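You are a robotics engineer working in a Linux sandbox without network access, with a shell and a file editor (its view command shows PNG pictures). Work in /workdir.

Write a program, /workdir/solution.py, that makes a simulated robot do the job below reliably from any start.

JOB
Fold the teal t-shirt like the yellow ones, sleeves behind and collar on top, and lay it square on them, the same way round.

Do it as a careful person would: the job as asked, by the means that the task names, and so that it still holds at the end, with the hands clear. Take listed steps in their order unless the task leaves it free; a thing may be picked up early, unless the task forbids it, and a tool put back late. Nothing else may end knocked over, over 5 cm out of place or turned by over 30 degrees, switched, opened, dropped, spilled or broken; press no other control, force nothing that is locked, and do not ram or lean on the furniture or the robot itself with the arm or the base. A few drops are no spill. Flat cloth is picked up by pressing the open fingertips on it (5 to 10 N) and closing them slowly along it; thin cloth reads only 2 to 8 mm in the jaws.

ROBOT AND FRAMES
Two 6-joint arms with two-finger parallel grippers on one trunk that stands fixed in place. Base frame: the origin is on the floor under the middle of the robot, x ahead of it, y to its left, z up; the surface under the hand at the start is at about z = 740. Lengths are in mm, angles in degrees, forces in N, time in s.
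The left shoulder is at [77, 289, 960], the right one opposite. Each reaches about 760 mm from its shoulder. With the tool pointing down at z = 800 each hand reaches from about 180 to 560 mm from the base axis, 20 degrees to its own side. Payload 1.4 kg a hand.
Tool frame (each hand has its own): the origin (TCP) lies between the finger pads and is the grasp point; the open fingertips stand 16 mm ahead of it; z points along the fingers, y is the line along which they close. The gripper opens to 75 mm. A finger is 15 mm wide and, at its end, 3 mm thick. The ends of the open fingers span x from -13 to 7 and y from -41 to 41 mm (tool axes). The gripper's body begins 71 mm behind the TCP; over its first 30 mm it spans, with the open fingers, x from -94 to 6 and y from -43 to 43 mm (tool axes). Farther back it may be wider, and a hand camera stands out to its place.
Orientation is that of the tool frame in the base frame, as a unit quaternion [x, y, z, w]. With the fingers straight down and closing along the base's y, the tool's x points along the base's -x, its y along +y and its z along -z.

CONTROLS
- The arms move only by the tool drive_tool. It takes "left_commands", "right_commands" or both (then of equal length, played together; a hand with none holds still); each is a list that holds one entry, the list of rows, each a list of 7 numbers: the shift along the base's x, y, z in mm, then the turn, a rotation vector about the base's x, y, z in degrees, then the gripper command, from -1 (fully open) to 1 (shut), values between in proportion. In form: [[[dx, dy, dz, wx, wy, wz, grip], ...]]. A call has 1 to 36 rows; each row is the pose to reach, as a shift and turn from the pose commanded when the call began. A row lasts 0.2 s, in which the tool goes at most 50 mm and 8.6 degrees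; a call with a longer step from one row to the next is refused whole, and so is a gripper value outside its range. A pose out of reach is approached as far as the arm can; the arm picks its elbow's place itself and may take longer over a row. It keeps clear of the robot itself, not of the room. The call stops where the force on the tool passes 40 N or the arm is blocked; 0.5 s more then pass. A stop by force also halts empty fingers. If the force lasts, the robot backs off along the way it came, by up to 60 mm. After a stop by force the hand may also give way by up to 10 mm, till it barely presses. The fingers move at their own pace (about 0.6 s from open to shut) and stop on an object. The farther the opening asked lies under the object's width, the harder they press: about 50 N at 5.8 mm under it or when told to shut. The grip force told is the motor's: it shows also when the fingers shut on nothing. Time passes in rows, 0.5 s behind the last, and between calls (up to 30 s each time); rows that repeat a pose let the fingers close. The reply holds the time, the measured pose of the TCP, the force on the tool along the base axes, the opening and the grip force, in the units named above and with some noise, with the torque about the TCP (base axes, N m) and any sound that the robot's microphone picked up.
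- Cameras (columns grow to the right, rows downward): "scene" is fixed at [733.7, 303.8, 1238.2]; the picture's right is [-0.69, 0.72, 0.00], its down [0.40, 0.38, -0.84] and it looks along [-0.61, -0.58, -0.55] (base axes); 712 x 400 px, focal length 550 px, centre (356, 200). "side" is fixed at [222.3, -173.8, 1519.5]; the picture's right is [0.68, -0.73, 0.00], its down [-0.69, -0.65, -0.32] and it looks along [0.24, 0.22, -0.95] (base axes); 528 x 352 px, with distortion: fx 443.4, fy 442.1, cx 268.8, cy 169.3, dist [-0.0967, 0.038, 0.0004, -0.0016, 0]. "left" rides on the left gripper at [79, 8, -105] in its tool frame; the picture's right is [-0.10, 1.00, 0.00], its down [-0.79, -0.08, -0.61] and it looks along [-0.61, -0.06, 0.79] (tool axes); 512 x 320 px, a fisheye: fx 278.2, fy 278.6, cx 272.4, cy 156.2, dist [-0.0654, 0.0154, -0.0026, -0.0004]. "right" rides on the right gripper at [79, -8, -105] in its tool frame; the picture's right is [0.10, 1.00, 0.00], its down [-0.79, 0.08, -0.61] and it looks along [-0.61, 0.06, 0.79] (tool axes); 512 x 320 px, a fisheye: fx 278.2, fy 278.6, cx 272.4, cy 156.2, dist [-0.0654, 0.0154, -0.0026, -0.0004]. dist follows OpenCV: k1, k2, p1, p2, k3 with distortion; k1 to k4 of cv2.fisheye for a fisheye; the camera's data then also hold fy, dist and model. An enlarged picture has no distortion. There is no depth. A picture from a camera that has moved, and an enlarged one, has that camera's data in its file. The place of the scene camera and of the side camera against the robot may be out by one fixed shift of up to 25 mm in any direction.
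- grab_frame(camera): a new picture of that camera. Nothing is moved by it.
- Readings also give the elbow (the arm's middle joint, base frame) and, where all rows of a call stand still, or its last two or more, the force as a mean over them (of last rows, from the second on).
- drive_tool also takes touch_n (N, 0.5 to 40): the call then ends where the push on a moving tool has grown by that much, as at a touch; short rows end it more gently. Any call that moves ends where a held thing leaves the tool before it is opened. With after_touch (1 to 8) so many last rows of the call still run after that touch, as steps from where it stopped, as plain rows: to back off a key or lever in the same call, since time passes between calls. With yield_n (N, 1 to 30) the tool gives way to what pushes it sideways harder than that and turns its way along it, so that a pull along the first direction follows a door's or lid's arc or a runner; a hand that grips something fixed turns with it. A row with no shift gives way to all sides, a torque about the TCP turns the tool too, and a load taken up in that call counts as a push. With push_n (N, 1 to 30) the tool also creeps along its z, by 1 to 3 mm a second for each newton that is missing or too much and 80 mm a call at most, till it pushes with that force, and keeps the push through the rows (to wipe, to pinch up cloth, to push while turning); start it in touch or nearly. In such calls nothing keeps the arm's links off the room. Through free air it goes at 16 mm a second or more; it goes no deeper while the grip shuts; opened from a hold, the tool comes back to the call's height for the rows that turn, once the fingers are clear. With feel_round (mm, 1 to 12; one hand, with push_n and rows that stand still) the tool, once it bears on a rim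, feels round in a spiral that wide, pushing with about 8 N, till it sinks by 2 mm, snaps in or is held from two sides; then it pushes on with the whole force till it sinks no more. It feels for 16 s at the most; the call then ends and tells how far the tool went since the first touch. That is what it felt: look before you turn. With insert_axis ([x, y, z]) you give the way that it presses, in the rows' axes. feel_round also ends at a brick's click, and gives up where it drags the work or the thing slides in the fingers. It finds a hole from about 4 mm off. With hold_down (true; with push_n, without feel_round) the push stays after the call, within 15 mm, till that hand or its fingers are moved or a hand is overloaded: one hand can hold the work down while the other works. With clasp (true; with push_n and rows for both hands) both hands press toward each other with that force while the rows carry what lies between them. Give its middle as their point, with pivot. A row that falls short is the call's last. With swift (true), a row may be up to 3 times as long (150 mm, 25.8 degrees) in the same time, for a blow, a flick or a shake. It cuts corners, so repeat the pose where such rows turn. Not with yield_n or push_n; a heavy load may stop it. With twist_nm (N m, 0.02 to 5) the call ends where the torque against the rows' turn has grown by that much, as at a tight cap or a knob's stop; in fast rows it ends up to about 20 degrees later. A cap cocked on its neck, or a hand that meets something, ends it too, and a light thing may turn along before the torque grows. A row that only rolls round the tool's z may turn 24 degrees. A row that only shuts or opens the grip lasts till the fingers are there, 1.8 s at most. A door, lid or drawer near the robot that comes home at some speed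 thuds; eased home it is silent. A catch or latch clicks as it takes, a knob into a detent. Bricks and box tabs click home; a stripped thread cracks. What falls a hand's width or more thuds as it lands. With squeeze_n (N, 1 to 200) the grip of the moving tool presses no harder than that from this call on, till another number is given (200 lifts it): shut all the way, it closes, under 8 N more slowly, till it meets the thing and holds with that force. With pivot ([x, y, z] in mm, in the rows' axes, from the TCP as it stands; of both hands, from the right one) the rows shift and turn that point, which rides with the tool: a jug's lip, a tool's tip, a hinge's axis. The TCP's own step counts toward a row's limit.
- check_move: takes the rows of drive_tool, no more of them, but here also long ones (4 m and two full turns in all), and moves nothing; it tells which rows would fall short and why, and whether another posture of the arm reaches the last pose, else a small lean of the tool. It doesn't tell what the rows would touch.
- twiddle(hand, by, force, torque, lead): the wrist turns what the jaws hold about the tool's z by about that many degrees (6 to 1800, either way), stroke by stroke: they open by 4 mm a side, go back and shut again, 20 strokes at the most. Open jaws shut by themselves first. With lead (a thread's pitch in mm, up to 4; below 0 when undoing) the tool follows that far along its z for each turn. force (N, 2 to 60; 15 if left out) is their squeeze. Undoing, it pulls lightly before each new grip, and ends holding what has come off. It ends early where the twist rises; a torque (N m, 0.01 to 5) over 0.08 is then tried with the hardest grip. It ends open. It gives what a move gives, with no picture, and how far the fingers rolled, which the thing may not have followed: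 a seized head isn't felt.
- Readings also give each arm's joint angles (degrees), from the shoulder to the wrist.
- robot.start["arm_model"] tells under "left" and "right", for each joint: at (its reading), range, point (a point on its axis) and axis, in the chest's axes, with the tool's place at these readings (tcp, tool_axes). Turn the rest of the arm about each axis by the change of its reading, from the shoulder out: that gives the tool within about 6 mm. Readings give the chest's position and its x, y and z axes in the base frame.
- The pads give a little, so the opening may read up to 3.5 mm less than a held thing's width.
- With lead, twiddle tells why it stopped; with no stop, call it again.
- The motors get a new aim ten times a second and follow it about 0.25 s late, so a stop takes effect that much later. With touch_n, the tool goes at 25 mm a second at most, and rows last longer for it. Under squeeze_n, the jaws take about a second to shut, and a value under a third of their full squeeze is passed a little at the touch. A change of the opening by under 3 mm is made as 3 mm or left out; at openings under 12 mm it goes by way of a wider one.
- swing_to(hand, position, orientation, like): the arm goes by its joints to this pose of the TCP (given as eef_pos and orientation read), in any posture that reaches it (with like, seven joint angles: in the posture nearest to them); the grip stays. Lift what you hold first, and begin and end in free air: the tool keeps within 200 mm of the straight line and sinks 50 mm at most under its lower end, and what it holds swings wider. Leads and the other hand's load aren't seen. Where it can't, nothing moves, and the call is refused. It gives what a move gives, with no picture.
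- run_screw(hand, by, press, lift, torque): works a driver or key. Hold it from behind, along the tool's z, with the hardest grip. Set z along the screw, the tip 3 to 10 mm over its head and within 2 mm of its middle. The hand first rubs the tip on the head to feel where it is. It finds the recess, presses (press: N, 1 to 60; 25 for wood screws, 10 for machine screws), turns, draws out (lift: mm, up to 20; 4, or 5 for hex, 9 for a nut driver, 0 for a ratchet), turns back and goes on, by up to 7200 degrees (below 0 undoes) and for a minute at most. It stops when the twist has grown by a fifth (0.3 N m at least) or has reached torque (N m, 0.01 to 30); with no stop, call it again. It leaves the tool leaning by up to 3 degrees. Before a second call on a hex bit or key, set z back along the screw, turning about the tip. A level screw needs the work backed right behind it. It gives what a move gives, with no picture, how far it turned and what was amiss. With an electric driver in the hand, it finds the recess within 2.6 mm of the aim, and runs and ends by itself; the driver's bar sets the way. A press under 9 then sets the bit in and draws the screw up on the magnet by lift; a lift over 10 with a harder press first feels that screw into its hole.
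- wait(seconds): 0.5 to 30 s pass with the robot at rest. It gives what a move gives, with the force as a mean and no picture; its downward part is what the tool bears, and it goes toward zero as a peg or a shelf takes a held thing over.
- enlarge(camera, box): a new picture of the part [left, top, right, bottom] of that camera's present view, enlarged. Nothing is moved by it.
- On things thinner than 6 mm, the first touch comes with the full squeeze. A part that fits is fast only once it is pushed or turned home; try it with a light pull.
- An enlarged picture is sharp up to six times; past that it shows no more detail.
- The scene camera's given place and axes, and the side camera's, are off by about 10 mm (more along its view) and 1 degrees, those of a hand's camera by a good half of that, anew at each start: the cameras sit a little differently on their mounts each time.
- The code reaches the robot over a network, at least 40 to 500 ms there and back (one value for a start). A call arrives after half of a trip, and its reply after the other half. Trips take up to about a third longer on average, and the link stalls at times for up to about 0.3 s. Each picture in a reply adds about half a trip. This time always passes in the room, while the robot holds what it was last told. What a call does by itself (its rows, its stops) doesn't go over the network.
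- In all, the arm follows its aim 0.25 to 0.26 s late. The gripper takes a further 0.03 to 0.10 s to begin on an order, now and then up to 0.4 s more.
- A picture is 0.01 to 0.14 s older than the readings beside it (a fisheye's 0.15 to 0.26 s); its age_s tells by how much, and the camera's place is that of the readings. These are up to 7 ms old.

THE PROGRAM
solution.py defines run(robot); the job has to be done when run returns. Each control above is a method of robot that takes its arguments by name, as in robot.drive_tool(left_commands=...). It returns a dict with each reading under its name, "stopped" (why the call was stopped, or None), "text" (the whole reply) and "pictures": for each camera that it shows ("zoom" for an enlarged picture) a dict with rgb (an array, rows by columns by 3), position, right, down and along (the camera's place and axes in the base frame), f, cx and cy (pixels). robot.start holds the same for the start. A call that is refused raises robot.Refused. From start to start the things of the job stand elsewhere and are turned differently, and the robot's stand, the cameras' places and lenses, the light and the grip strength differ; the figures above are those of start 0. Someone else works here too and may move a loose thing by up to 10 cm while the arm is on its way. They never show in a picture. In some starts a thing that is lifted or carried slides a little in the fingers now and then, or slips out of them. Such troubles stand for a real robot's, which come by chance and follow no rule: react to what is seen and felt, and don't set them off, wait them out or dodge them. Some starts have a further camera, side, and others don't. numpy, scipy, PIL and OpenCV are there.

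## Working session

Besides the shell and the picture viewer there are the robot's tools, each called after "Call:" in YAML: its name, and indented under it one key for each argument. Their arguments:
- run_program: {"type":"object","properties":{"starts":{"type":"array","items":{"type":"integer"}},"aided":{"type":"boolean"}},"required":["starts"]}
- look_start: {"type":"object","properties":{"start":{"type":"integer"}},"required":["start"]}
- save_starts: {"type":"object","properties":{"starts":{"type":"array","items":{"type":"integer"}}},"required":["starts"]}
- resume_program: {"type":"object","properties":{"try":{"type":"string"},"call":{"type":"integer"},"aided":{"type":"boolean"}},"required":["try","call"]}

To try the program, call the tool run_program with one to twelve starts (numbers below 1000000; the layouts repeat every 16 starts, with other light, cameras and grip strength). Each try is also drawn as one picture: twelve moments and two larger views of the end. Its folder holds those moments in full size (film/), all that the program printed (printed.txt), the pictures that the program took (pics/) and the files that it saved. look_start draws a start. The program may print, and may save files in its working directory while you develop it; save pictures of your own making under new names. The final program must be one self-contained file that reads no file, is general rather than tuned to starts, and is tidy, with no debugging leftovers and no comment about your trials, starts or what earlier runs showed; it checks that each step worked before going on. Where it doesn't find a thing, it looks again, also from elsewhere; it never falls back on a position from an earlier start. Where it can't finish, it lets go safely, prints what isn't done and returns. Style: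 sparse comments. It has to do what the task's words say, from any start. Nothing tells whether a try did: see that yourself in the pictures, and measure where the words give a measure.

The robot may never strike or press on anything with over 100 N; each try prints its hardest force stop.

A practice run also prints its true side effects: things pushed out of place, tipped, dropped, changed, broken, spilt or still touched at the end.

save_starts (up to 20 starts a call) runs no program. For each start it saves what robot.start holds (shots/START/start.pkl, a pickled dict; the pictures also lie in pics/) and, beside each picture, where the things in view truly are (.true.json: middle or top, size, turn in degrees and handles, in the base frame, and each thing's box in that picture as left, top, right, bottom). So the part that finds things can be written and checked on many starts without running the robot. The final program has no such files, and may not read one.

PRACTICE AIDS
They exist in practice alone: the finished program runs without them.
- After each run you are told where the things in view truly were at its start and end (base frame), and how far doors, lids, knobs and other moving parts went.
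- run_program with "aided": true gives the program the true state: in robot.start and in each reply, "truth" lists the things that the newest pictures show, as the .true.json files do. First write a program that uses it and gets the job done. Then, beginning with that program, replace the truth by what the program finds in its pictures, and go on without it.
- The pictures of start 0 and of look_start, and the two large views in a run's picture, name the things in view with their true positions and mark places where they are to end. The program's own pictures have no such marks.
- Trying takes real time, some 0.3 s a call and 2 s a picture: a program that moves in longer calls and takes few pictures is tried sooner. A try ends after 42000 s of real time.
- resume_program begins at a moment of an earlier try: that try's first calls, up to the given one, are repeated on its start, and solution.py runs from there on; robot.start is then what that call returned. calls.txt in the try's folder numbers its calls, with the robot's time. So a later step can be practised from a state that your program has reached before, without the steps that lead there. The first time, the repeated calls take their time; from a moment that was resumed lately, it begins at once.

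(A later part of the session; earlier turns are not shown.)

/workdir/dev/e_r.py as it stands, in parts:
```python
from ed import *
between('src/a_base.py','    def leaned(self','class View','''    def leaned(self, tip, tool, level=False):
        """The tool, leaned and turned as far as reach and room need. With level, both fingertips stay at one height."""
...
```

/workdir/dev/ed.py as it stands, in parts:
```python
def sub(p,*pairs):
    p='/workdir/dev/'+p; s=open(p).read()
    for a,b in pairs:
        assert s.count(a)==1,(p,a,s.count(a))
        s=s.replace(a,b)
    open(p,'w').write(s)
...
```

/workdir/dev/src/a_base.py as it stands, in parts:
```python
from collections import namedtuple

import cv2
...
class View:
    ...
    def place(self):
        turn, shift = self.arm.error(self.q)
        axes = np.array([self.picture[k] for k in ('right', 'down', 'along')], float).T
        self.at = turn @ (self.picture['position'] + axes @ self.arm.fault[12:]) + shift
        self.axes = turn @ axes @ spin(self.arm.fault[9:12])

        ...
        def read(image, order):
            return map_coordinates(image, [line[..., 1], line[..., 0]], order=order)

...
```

View /workdir/runs/022_start3023/film.png

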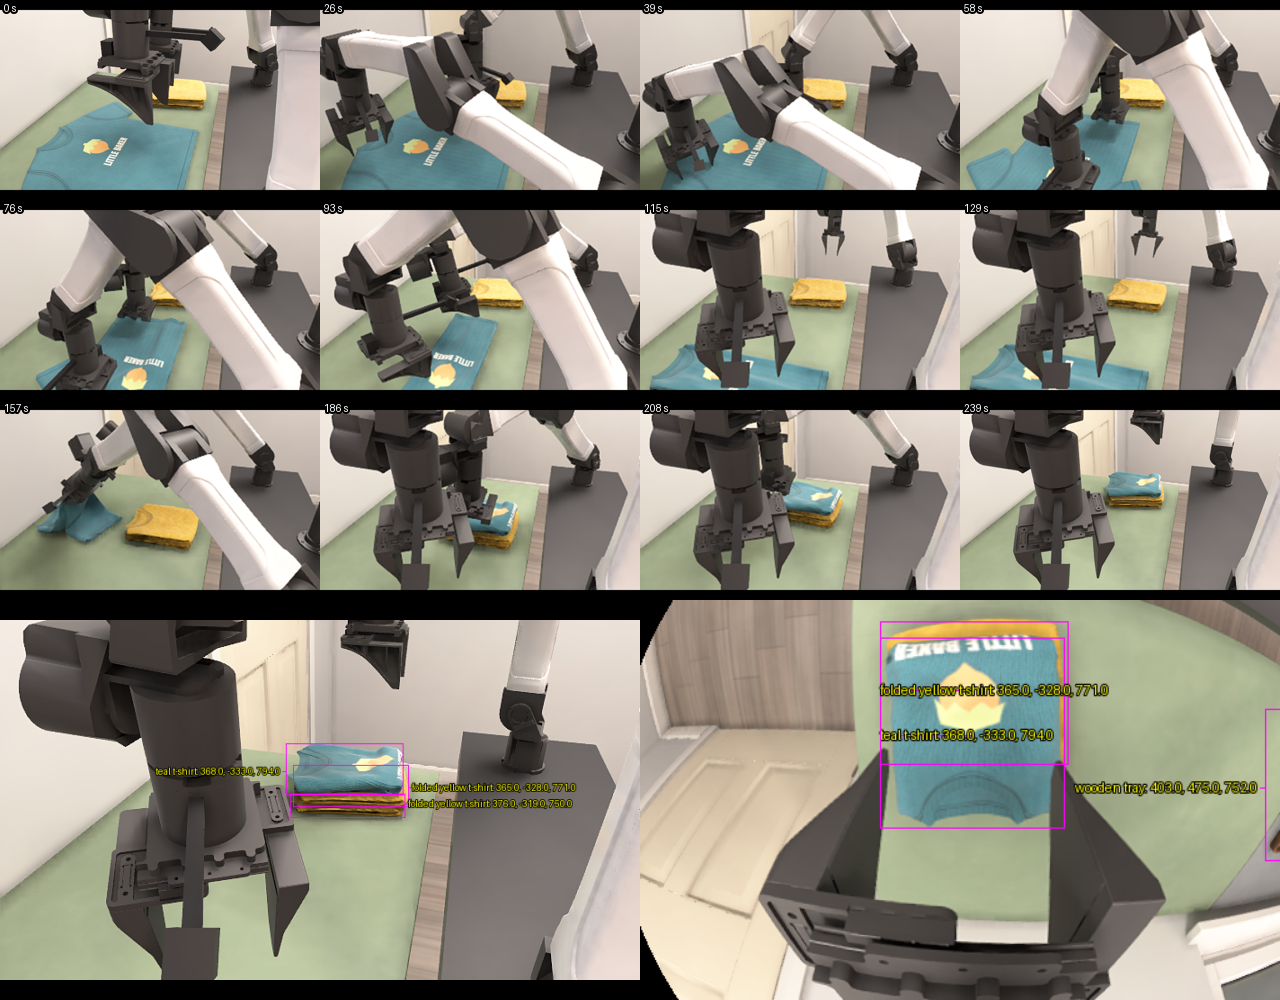

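```bash
cd /workdir/dev; python3 - <<'EOF'
from ed import *
sub('src/a_base.py',("from collections import namedtuple\n",'''"""Folds the teal t-shirt like the yellow ones and lays it on them. Lengths in mm, angles in degrees, forces in N.

The shirt is turned across, both sides are folded under, and it is turned back. The pile is pushed to where both hands
reach over it, the shirt is laid on it doubled, and the pile is pushed back to its place.
"""
from collections import namedtuple
'''))
EOF
./build.sh final; rm -rf src_023; cp -r src src_023; awk 'length>120' ../solution.py; export OMP_NUM_THREADS=1; GAP=23 python3 dry2.py 0 7 10 | grep -E "DRY|Not done|Error|total"; python3 - <<'EOF'
import ast,re
s=open('/workdir/solution.py').read(); t=ast.parse(s)
names=set()
for n in ast.walk(t):
    if isinstance(n,(ast.FunctionDef,ast.ClassDef)): names.add(n.name)
    if isinstance(n,ast.Name) and isinstance(n.ctx,ast.Store): names.add(n.id)
    if isinstance(n,ast.Attribute) and isinstance(n.ctx,ast.Store): names.add(n.attr)
print('used once:',[k for k in names if len(re.findall(r'\b'+k+r'\b',s))<2])
print(re.findall(r'open\(|truth|pickle',s))
EOF
```

```text
total 164.4
total 176.8
total 177.8
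used once: ['__call__']
[]
```

Call:
run_program:
  starts: [5018,5020,5021,5022,5015,5023,5013,5012,5008,5011,5010,5019]
  aided: false

```text
start 5018: the program ran to its end; ended at 205 s after 111 calls; force stops 0; side effects: none; picture: runs/024_start5018/film.png
truly, at the start (base frame, mm): teal t-shirt middle [424.0, 85.0, 742.0], its own corners (two of the hem, then the upper outer ends) [[193.0, 252.0, 742.0], [193.0, -81.0, 742.0], [539.0, -167.0, 743.0], [539.0, 337.0, 743.0]], the middle of its top edge [627.0, 85.0, 742.0], 100% lying open; folded yellow t-shirt middle [322.0, -283.0, 771.0], turned -90.0 degrees; folded yellow t-shirt middle [332.0, -280.0, 750.0], turned -92.0 degrees; wooden tray middle [353.0, 525.0, 752.0], turned -90.0 degrees
truly, at the end (base frame, mm): teal t-shirt middle [334.0, -281.0, 793.0], its own corners (two of the hem, then the upper outer ends) [[443.0, -253.0, 789.0], [443.0, -339.0, 788.0], [374.0, -221.0, 795.0], [377.0, -332.0, 791.0]], the middle of its top edge [440.0, -290.0, 789.0], 26% lying open; folded yellow t-shirt middle [342.0, -280.0, 771.0], turned -89.0 degrees; folded yellow t-shirt middle [352.0, -278.0, 750.0], turned -89.0 degrees; wooden tray middle [353.0, 525.0, 752.0], turned -90.0 degrees

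start 5020: the program ran to its end; ended at 218 s after 107 calls; force stops 0; side effects: none; picture: runs/024_start5020/film.png
truly, at the start (base frame, mm): teal t-shirt middle [474.0, 35.0, 742.0], its own corners (two of the hem, then the upper outer ends) [[242.0, 202.0, 742.0], [243.0, -131.0, 742.0], [589.0, -217.0, 743.0], [589.0, 288.0, 743.0]], the middle of its top edge [677.0, 35.0, 742.0], 100% lying open; folded yellow t-shirt middle [399.0, -347.0, 771.0], turned -89.0 degrees; folded yellow t-shirt middle [409.0, -343.0, 750.0], turned -92.0 degrees; wooden tray middle [403.0, 475.0, 752.0], turned -90.0 degrees
truly, at the end (base frame, mm): teal t-shirt middle [391.0, -327.0, 793.0], its own corners (two of the hem, then the upper outer ends) [[493.0, -307.0, 788.0], [485.0, -366.0, 789.0], [430.0, -264.0, 796.0], [432.0, -388.0, 791.0]], the middle of its top edge [504.0, -327.0, 783.0], 27% lying open; folded yellow t-shirt middle [402.0, -330.0, 771.0], turned -93.0 degrees; folded yellow t-shirt middle [411.0, -331.0, 750.0], turned -93.0 degrees; wooden tray middle [403.0, 475.0, 752.0], turned -90.0 degrees

start 5021: the program ran to its end; ended at 201 s after 117 calls; force stops 0; side effects: none; picture: runs/024_start5021/film.png
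truly, at the start (base frame, mm): teal t-shirt middle [474.0, 35.0, 742.0], its own corners (two of the hem, then the upper outer ends) [[243.0, 202.0, 742.0], [243.0, -131.0, 742.0], [589.0, -217.0, 743.0], [589.0, 287.0, 743.0]], the middle of its top edge [677.0, 35.0, 742.0], 100% lying open; folded yellow t-shirt middle [381.0, -324.0, 771.0], turned -80.0 degrees; folded yellow t-shirt middle [392.0, -312.0, 750.0], turned -82.0 degrees; wooden tray middle [403.0, 475.0, 752.0], turned -90.0 degrees
truly, at the end (base frame, mm): teal t-shirt middle [383.0, -325.0, 793.0], its own corners (two of the hem, then the upper outer ends) [[476.0, -274.0, 787.0], [478.0, -321.0, 792.0], [427.0, -256.0, 798.0], [440.0, -354.0, 791.0]], the middle of its top edge [492.0, -304.0, 785.0], 28% lying open; folded yellow t-shirt middle [390.0, -323.0, 771.0], turned -79.0 degrees; folded yellow t-shirt middle [400.0, -314.0, 750.0], turned -79.0 degrees; wooden tray middle [403.0, 475.0, 752.0], turned -90.0 degrees

start 5022: the program ran to its end; ended at 214 s after 112 calls; force stops 0; side effects: none; picture: runs/024_start5022/film.png
truly, at the start (base frame, mm): teal t-shirt middle [474.0, -15.0, 742.0], its own corners (two of the hem, then the upper outer ends) [[243.0, 152.0, 742.0], [243.0, -181.0, 742.0], [589.0, -267.0, 743.0], [589.0, 237.0, 743.0]], the middle of its top edge [677.0, -15.0, 742.0], 100% lying open; folded yellow t-shirt middle [354.0, -378.0, 771.0], turned -93.0 degrees; folded yellow t-shirt middle [364.0, -378.0, 750.0], turned -96.0 degrees
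truly, at the end (base frame, mm): teal t-shirt middle [357.0, -367.0, 794.0], its own corners (two of the hem, then the upper outer ends) [[462.0, -309.0, 786.0], [448.0, -404.0, 789.0], [410.0, -314.0, 795.0], [410.0, -416.0, 791.0]], the middle of its top edge [469.0, -379.0, 783.0], 28% lying open; folded yellow t-shirt middle [360.0, -374.0, 771.0], turned -95.0 degrees; wooden tray middle [403.0, 425.0, 752.0], turned -90.0 degrees; folded yellow t-shirt middle [370.0, -376.0, 750.0], turned -95.0 degrees

start 5015: the program ran to its end; ended at 207 s after 104 calls; force stops 0; side effects: none; picture: runs/024_start5015/film.png
truly, at the start (base frame, mm): teal t-shirt middle [424.0, 85.0, 742.0], its own corners (two of the hem, then the upper outer ends) [[193.0, 252.0, 742.0], [193.0, -81.0, 742.0], [539.0, -167.0, 743.0], [539.0, 337.0, 743.0]], the middle of its top edge [627.0, 85.0, 742.0], 100% lying open; folded yellow t-shirt middle [306.0, -248.0, 771.0], turned -93.0 degrees; folded yellow t-shirt middle [316.0, -248.0, 750.0], turned -95.0 degrees; wooden tray middle [353.0, 525.0, 752.0], turned -90.0 degrees
truly, at the end (base frame, mm): teal t-shirt middle [313.0, -237.0, 793.0], its own corners (two of the hem, then the upper outer ends) [[411.0, -184.0, 792.0], [400.0, -265.0, 790.0], [363.0, -180.0, 795.0], [357.0, -276.0, 791.0]], the middle of its top edge [429.0, -244.0, 783.0], 29% lying open; folded yellow t-shirt middle [318.0, -239.0, 771.0], turned -93.0 degrees; folded yellow t-shirt middle [328.0, -243.0, 750.0], turned -93.0 degrees; wooden tray middle [353.0, 525.0, 752.0], turned -90.0 degrees

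start 5023: the program ran to its end; ended at 206 s after 110 calls; force stops 0; side effects: none; picture: runs/024_start5023/film.png
truly, at the start (base frame, mm): teal t-shirt middle [474.0, 35.0, 742.0], its own corners (two of the hem, then the upper outer ends) [[242.0, 202.0, 742.0], [243.0, -131.0, 742.0], [589.0, -217.0, 743.0], [589.0, 288.0, 743.0]], the middle of its top edge [677.0, 35.0, 742.0], 100% lying open; wooden tray middle [403.0, 475.0, 752.0], turned -90.0 degrees; folded yellow t-shirt middle [356.0, -334.0, 771.0], turned -81.0 degrees; folded yellow t-shirt middle [368.0, -323.0, 750.0], turned -83.0 degrees
truly, at the end (base frame, mm): teal t-shirt middle [367.0, -320.0, 793.0], its own corners (two of the hem, then the upper outer ends) [[462.0, -248.0, 787.0], [474.0, -326.0, 788.0], [398.0, -255.0, 795.0], [412.0, -361.0, 791.0]], the middle of its top edge [475.0, -301.0, 788.0], 27% lying open; folded yellow t-shirt middle [377.0, -322.0, 771.0], turned -80.0 degrees; folded yellow t-shirt middle [389.0, -313.0, 750.0], turned -80.0 degrees; wooden tray middle [403.0, 475.0, 752.0], turned -90.0 degrees

start 5013: the program ran to its end; ended at 238 s after 122 calls; force stops 0; side effects: none; picture: runs/024_start5013/film.png
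truly, at the start (base frame, mm): teal t-shirt middle [524.0, 85.0, 742.0], its own corners (two of the hem, then the upper outer ends) [[293.0, 252.0, 742.0], [293.0, -81.0, 742.0], [639.0, -167.0, 743.0], [639.0, 337.0, 743.0]], the middle of its top edge [727.0, 85.0, 742.0], 100% lying open; folded yellow t-shirt middle [523.0, -301.0, 771.0], turned -88.0 degrees; folded yellow t-shirt middle [533.0, -297.0, 750.0], turned -91.0 degrees; wooden tray middle [453.0, 525.0, 752.0], turned -90.0 degrees
truly, at the end (base frame, mm): teal t-shirt middle [518.0, -295.0, 794.0], its own corners (two of the hem, then the upper outer ends) [[625.0, -280.0, 789.0], [619.0, -322.0, 791.0], [560.0, -239.0, 794.0], [551.0, -359.0, 791.0]], the middle of its top edge [628.0, -300.0, 791.0], 26% lying open; folded yellow t-shirt middle [522.0, -287.0, 771.0], turned -89.0 degrees; folded yellow t-shirt middle [533.0, -286.0, 750.0], turned -91.0 degrees; wooden tray middle [453.0, 525.0, 752.0], turned -90.0 degrees

start 5012: the program ran to its end; ended at 261 s after 118 calls; force stops 0; side effects: none; picture: runs/024_start5012/film.png
truly, at the start (base frame, mm): teal t-shirt middle [424.0, -15.0, 742.0], its own corners (two of the hem, then the upper outer ends) [[193.0, 152.0, 742.0], [193.0, -181.0, 742.0], [539.0, -267.0, 743.0], [539.0, 237.0, 743.0]], the middle of its top edge [627.0, -15.0, 742.0], 100% lying open; folded yellow t-shirt middle [332.0, -369.0, 771.0], turned -85.0 degrees; folded yellow t-shirt middle [344.0, -361.0, 750.0], turned -87.0 degrees; wooden tray middle [353.0, 425.0, 752.0], turned -90.0 degrees
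truly, at the end (base frame, mm): teal t-shirt middle [330.0, -360.0, 793.0], its own corners (two of the hem, then the upper outer ends) [[423.0, -318.0, 788.0], [423.0, -356.0, 792.0], [378.0, -302.0, 797.0], [387.0, -393.0, 791.0]], the middle of its top edge [440.0, -346.0, 783.0], 27% lying open; folded yellow t-shirt middle [339.0, -362.0, 771.0], turned -82.0 degrees; wooden tray middle [353.0, 425.0, 752.0], turned -90.0 degrees; folded yellow t-shirt middle [351.0, -354.0, 750.0], turned -82.0 degrees

start 5008: the program ran to its end; ended at 203 s after 111 calls; force stops 0; side effects: none; picture: runs/024_start5008/film.png
truly, at the start (base frame, mm): teal t-shirt middle [474.0, -65.0, 742.0], its own corners (two of the hem, then the upper outer ends) [[243.0, 102.0, 742.0], [243.0, -231.0, 742.0], [589.0, -317.0, 743.0], [589.0, 187.0, 743.0]], the middle of its top edge [677.0, -65.0, 742.0], 100% lying open; folded yellow t-shirt middle [394.0, -444.0, 771.0], turned -85.0 degrees; folded yellow t-shirt middle [407.0, -436.0, 750.0], turned -88.0 degrees; wooden tray middle [403.0, 375.0, 752.0], turned -90.0 degrees
truly, at the end (base frame, mm): teal t-shirt middle [400.0, -420.0, 794.0], its own corners (two of the hem, then the upper outer ends) [[512.0, -400.0, 783.0], [492.0, -455.0, 791.0], [442.0, -362.0, 796.0], [450.0, -477.0, 791.0]], the middle of its top edge [510.0, -414.0, 788.0], 26% lying open; folded yellow t-shirt middle [402.0, -415.0, 771.0], turned -91.0 degrees; wooden tray middle [403.0, 375.0, 752.0], turned -90.0 degrees; folded yellow t-shirt middle [412.0, -415.0, 750.0], turned -91.0 degrees

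start 5011: the program ran to its end; ended at 228 s after 118 calls; force stops 0; side effects: none; picture: runs/024_start5011/film.png
truly, at the start (base frame, mm): teal t-shirt middle [474.0, -15.0, 742.0], its own corners (two of the hem, then the upper outer ends) [[242.0, 152.0, 742.0], [243.0, -181.0, 742.0], [589.0, -267.0, 743.0], [589.0, 238.0, 743.0]], the middle of its top edge [677.0, -15.0, 742.0], 100% lying open; folded yellow t-shirt middle [341.0, -395.0, 771.0], turned -86.0 degrees; folded yellow t-shirt middle [353.0, -388.0, 750.0], turned -88.0 degrees; wooden tray middle [403.0, 425.0, 752.0], turned -90.0 degrees
truly, at the end (base frame, mm): teal t-shirt middle [335.0, -392.0, 793.0], its own corners (two of the hem, then the upper outer ends) [[431.0, -341.0, 787.0], [433.0, -399.0, 795.0], [380.0, -331.0, 798.0], [382.0, -430.0, 791.0]], the middle of its top edge [449.0, -386.0, 786.0], 27% lying open; folded yellow t-shirt middle [343.0, -392.0, 771.0], turned -85.0 degrees; folded yellow t-shirt middle [354.0, -385.0, 750.0], turned -85.0 degrees; wooden tray middle [403.0, 425.0, 752.0], turned -90.0 degrees

start 5010: the program ran to its end; ended at 194 s after 97 calls; force stops 0; side effects: none; picture: runs/024_start5010/film.png
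truly, at the start (base frame, mm): teal t-shirt middle [524.0, 85.0, 742.0], its own corners (two of the hem, then the upper outer ends) [[293.0, 252.0, 742.0], [293.0, -81.0, 742.0], [639.0, -167.0, 743.0], [639.0, 337.0, 743.0]], the middle of its top edge [727.0, 85.0, 742.0], 100% lying open; folded yellow t-shirt middle [411.0, -293.0, 771.0], turned -84.0 degrees; folded yellow t-shirt middle [423.0, -285.0, 750.0], turned -87.0 degrees
truly, at the end (base frame, mm): teal t-shirt middle [406.0, -278.0, 794.0], its own corners (two of the hem, then the upper outer ends) [[504.0, -241.0, 787.0], [502.0, -302.0, 789.0], [448.0, -217.0, 796.0], [463.0, -324.0, 795.0]], the middle of its top edge [517.0, -266.0, 784.0], 27% lying open; folded yellow t-shirt middle [413.0, -279.0, 771.0], turned -87.0 degrees; folded yellow t-shirt middle [425.0, -275.0, 750.0], turned -87.0 degrees; wooden tray middle [453.0, 525.0, 752.0], turned -90.0 degrees

start 5019: the program ran to its end; ended at 189 s after 106 calls; force stops 0; side effects: none; picture: runs/024_start5019/film.png
truly, at the start (base frame, mm): teal t-shirt middle [474.0, -65.0, 742.0], its own corners (two of the hem, then the upper outer ends) [[243.0, 102.0, 742.0], [243.0, -231.0, 742.0], [589.0, -317.0, 743.0], [589.0, 187.0, 743.0]], the middle of its top edge [677.0, -65.0, 742.0], 100% lying open; folded yellow t-shirt middle [359.0, -427.0, 771.0], turned -95.0 degrees; folded yellow t-shirt middle [369.0, -429.0, 750.0], turned -97.0 degrees; wooden tray middle [403.0, 375.0, 752.0], turned -90.0 degrees
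truly, at the end (base frame, mm): teal t-shirt middle [368.0, -427.0, 793.0], its own corners (two of the hem, then the upper outer ends) [[479.0, -373.0, 789.0], [459.0, -452.0, 791.0], [433.0, -393.0, 792.0], [412.0, -475.0, 791.0]], the middle of its top edge [478.0, -441.0, 784.0], 28% lying open; folded yellow t-shirt middle [372.0, -427.0, 771.0], turned -96.0 degrees; wooden tray middle [403.0, 375.0, 752.0], turned -90.0 degrees; folded yellow t-shirt middle [381.0, -430.0, 750.0], turned -96.0 degrees
```

Call:
save_starts:
  starts: [5018,5020,5021,5022,5015,5023,5013,5012,5008,5011,5010,5019]

```text
shots/5018: start.pkl, pics/000_scene.true.json, pics/000_right.true.json, pics/000_left.true.json, pics/000_side.true.json
shots/5020: start.pkl, pics/000_scene.true.json, pics/000_right.true.json, pics/000_left.true.json, pics/000_side.true.json
shots/5021: start.pkl, pics/000_scene.true.json, pics/000_right.true.json, pics/000_left.true.json, pics/000_side.true.json
shots/5022: start.pkl, pics/000_scene.true.json, pics/000_right.true.json, pics/000_left.true.json, pics/000_side.true.json
shots/5015: start.pkl, pics/000_scene.true.json, pics/000_right.true.json, pics/000_left.true.json, pics/000_side.true.json
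shots/5023: start.pkl, pics/000_scene.true.json, pics/000_right.true.json, pics/000_left.true.json, pics/000_side.true.json
shots/5013: start.pkl, pics/000_scene.true.json, pics/000_right.true.json, pics/000_left.true.json, pics/000_side.true.json
shots/5012: start.pkl, pics/000_scene.true.json, pics/000_right.true.json, pics/000_left.true.json, pics/000_side.true.json
shots/5008: start.pkl, pics/000_scene.true.json, pics/000_right.true.json, pics/000_left.true.json, pics/000_side.true.json
shots/5011: start.pkl, pics/000_scene.true.json, pics/000_right.true.json, pics/000_left.true.json, pics/000_side.true.json
shots/5010: start.pkl, pics/000_scene.true.json, pics/000_right.true.json, pics/000_left.true.json, pics/000_side.true.json
shots/5019: start.pkl, pics/000_scene.true.json, pics/000_right.true.json, pics/000_left.true.json, pics/000_side.true.json
```

```bash
cd /workdir; cmp solution.py runs/024_start5018/solution.py && echo same; cat runs/024_*/printed.txt; grep -c swing runs/024_*/calls.txt
```

```text
same
runs/024_start5008/calls.txt:0
runs/024_start5010/calls.txt:0
runs/024_start5011/calls.txt:0
runs/024_start5012/calls.txt:0
runs/024_start5013/calls.txt:0
runs/024_start5015/calls.txt:0
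runs/024_start5018/calls.txt:0
runs/024_start5019/calls.txt:0
runs/024_start5020/calls.txt:2
runs/024_start5021/calls.txt:0
runs/024_start5022/calls.txt:0
runs/024_start5023/calls.txt:0
```

```bash
cd /workdir/dev; OMP_NUM_THREADS=1 python3 ev.py 024 5018,342,-280,-89 5020,402,-330,-93 5021,390,-323,-79 5022,360,-374,-95 5015,318,-239,-93 5023,377,-322,-80 5013,522,-287,-89 5012,339,-362,-82 5008,402,-415,-91 5011,343,-392,-85 5010,413,-279,-87 5019,372,-427,-96; python3 - <<'EOF'
import cv2,glob,numpy as np
ims=[]
for s in (5018,5020,5021,5022,5015,5023,5013,5012,5008,5011,5010,5019):
    im=cv2.imread(f'/workdir/runs/024_start{s}/film.png'); h,w=im.shape[:2]
    a=cv2.resize(im[600:,:640],(448,280),interpolation=cv2.INTER_AREA); cv2.putText(a,str(s),(4,14),0,0.55,(0,255,255),2); ims.append(a)
cv2.imwrite('/tmp/m3.png',np.vstack([np.hstack(ims[i:i+3]) for i in range(0,12,3)]))
EOF
```

```text
5018 after laying (back,right,front,left) [-7. 14. -4. -5.] size [218. 199.] | end [-11.   8.   5.  -2.] size [223. 195.]
5020 after laying (back,right,front,left) [-2. -1. -7. -1.] size [220. 187.] | end [  3.  -4. -15.  -3.] size [217. 182.]
5021 after laying (back,right,front,left) [ -4.  -3. -14.   7.] size [211. 193.] | end [-3.  8. -9. -2.] size [217. 195.]
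5022 after laying (back,right,front,left) [-7. -2. -1. 17.] size [222. 204.] | end [-3. -6. -1. 10.] size [225. 193.]
5015 after laying (back,right,front,left) [-11.   1.  -2.   9.] size [216. 198.] | end [-16.   5.  -1.   4.] size [212. 198.]
5023 after laying (back,right,front,left) [-7. -2. -2.  6.] size [220. 193.] | end [-3.  1. -4. -1.] size [222. 189.]
5013 after laying (back,right,front,left) [ -3.  13.  -6. -14.] size [221. 187.] | end [-17.   8.   6. -19.] size [218. 178.]
5012 after laying (back,right,front,left) [-4. -0. -7.  8.] size [218. 197.] | end [ -4.   0. -10.   6.] size [215. 195.]
5008 after laying (back,right,front,left) [-7.  4. -5. -4.] size [217. 189.] | end [-4.  5.  0. -4.] size [226. 189.]
5011 after laying (back,right,front,left) [-3.  2. -1.  2.] size [225. 194.] | end [-6.  7. -3. -1.] size [220. 195.]
5010 after laying (back,right,front,left) [-5. -4. -1.  4.] size [222. 189.] | end [-2. -4.  1.  1.] size [229. 186.]
5019 after laying (back,right,front,left) [-7.  7. -1.  7.] size [221. 203.] | end [-8. 14.  2.  1.] size [223. 204.]
```

View /tmp/m2.png

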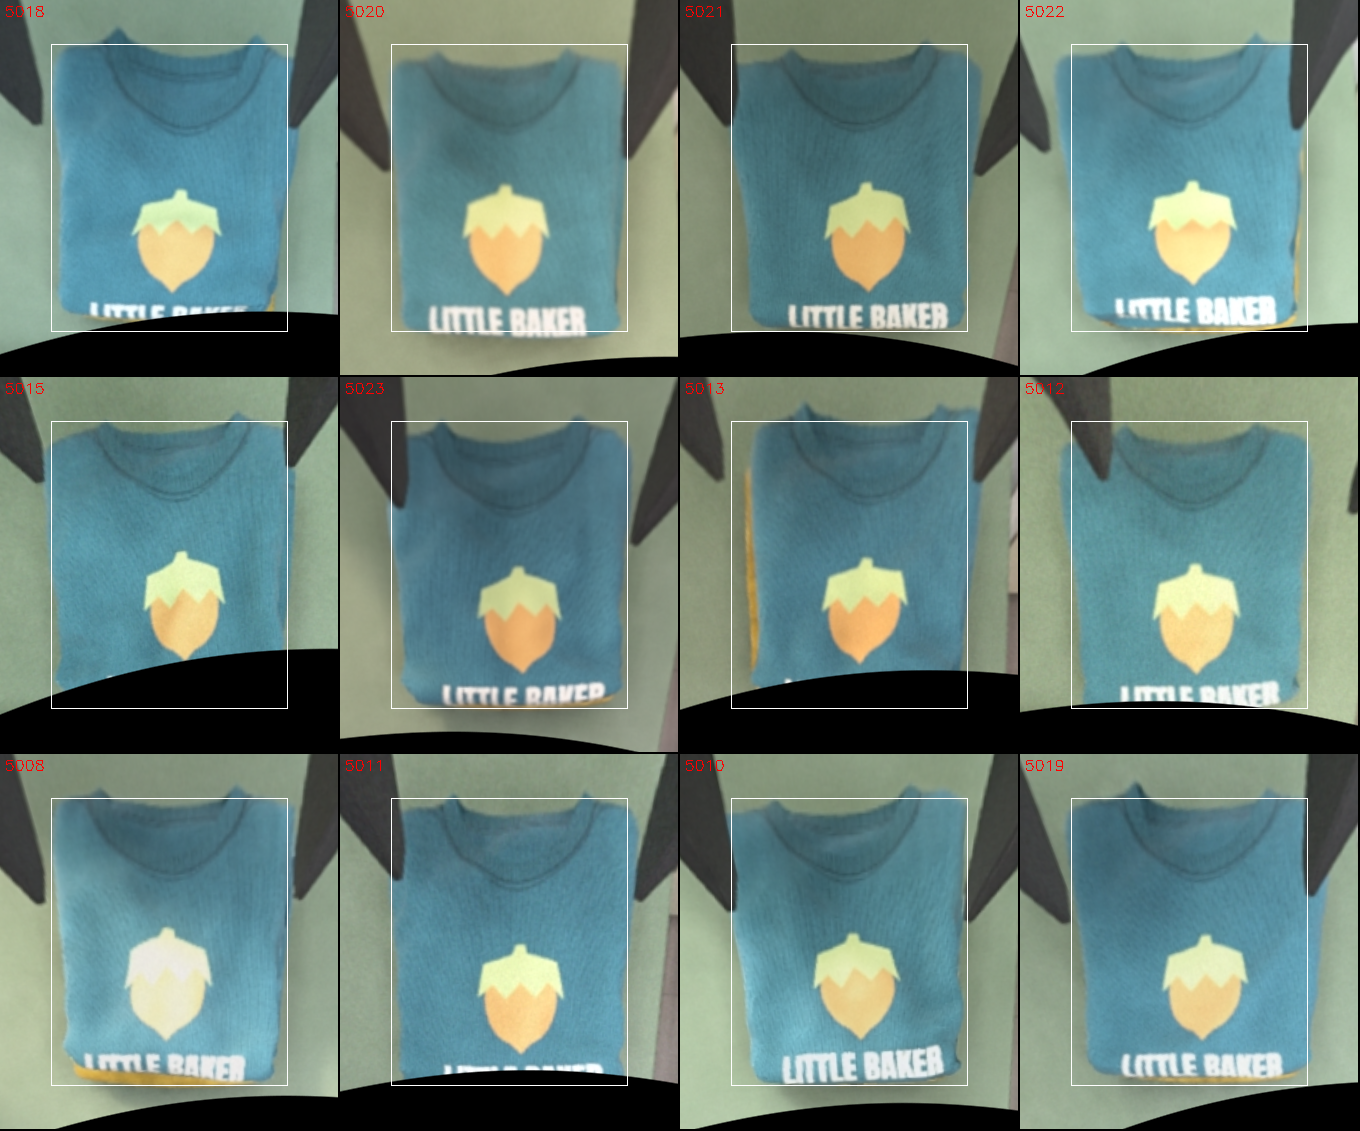

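View /tmp/m3.png

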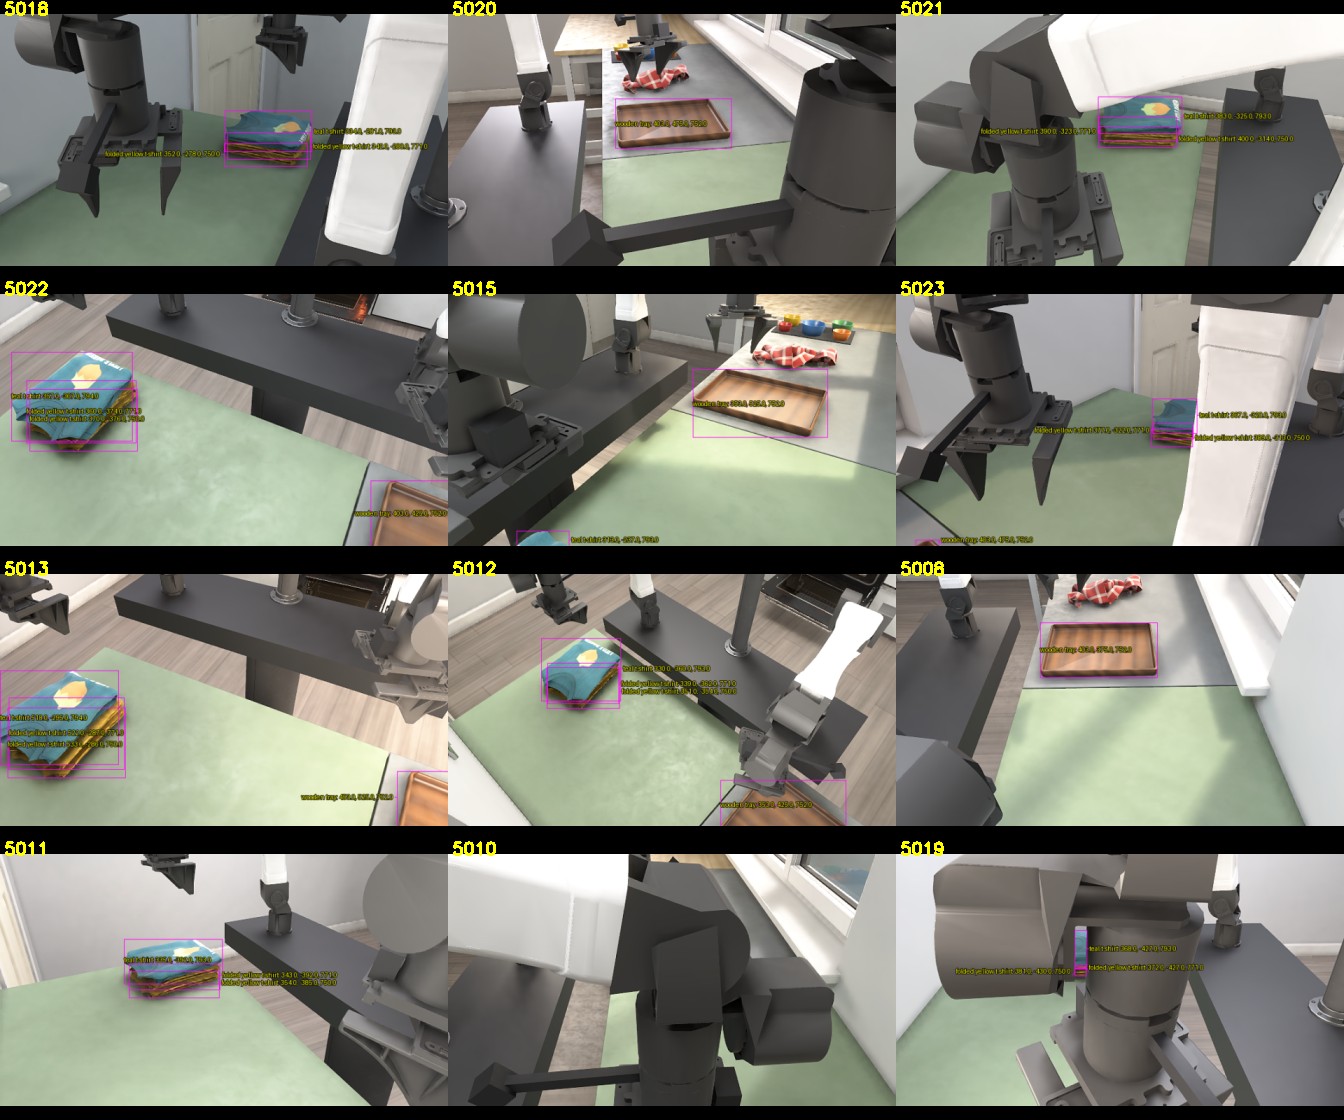

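View /tmp/m.png

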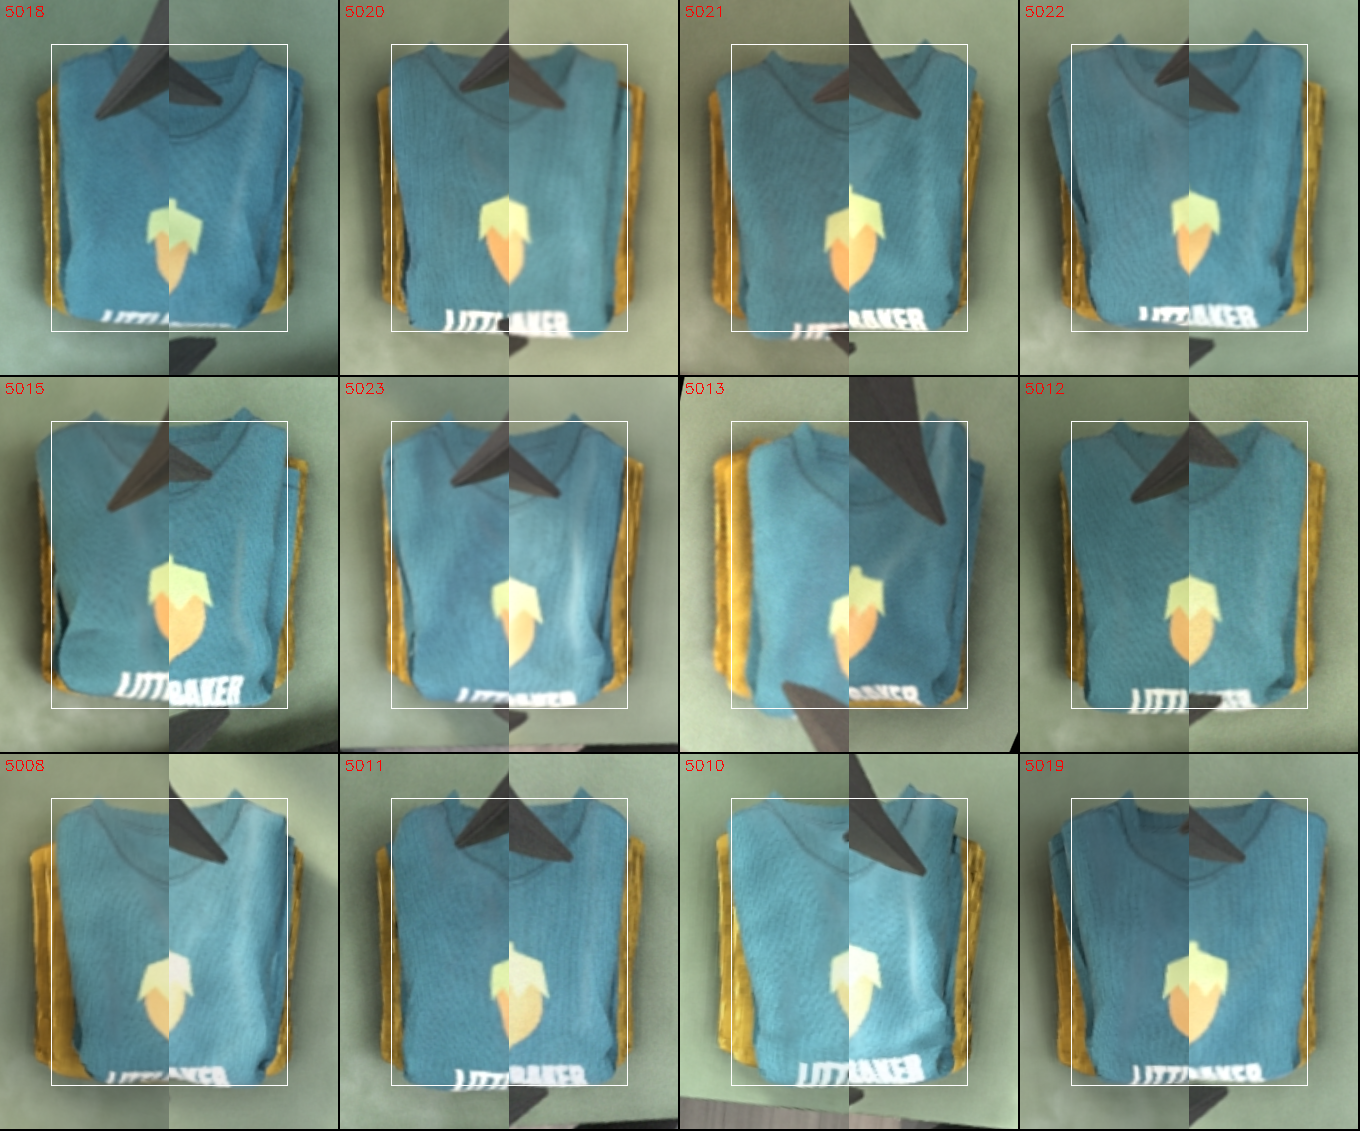

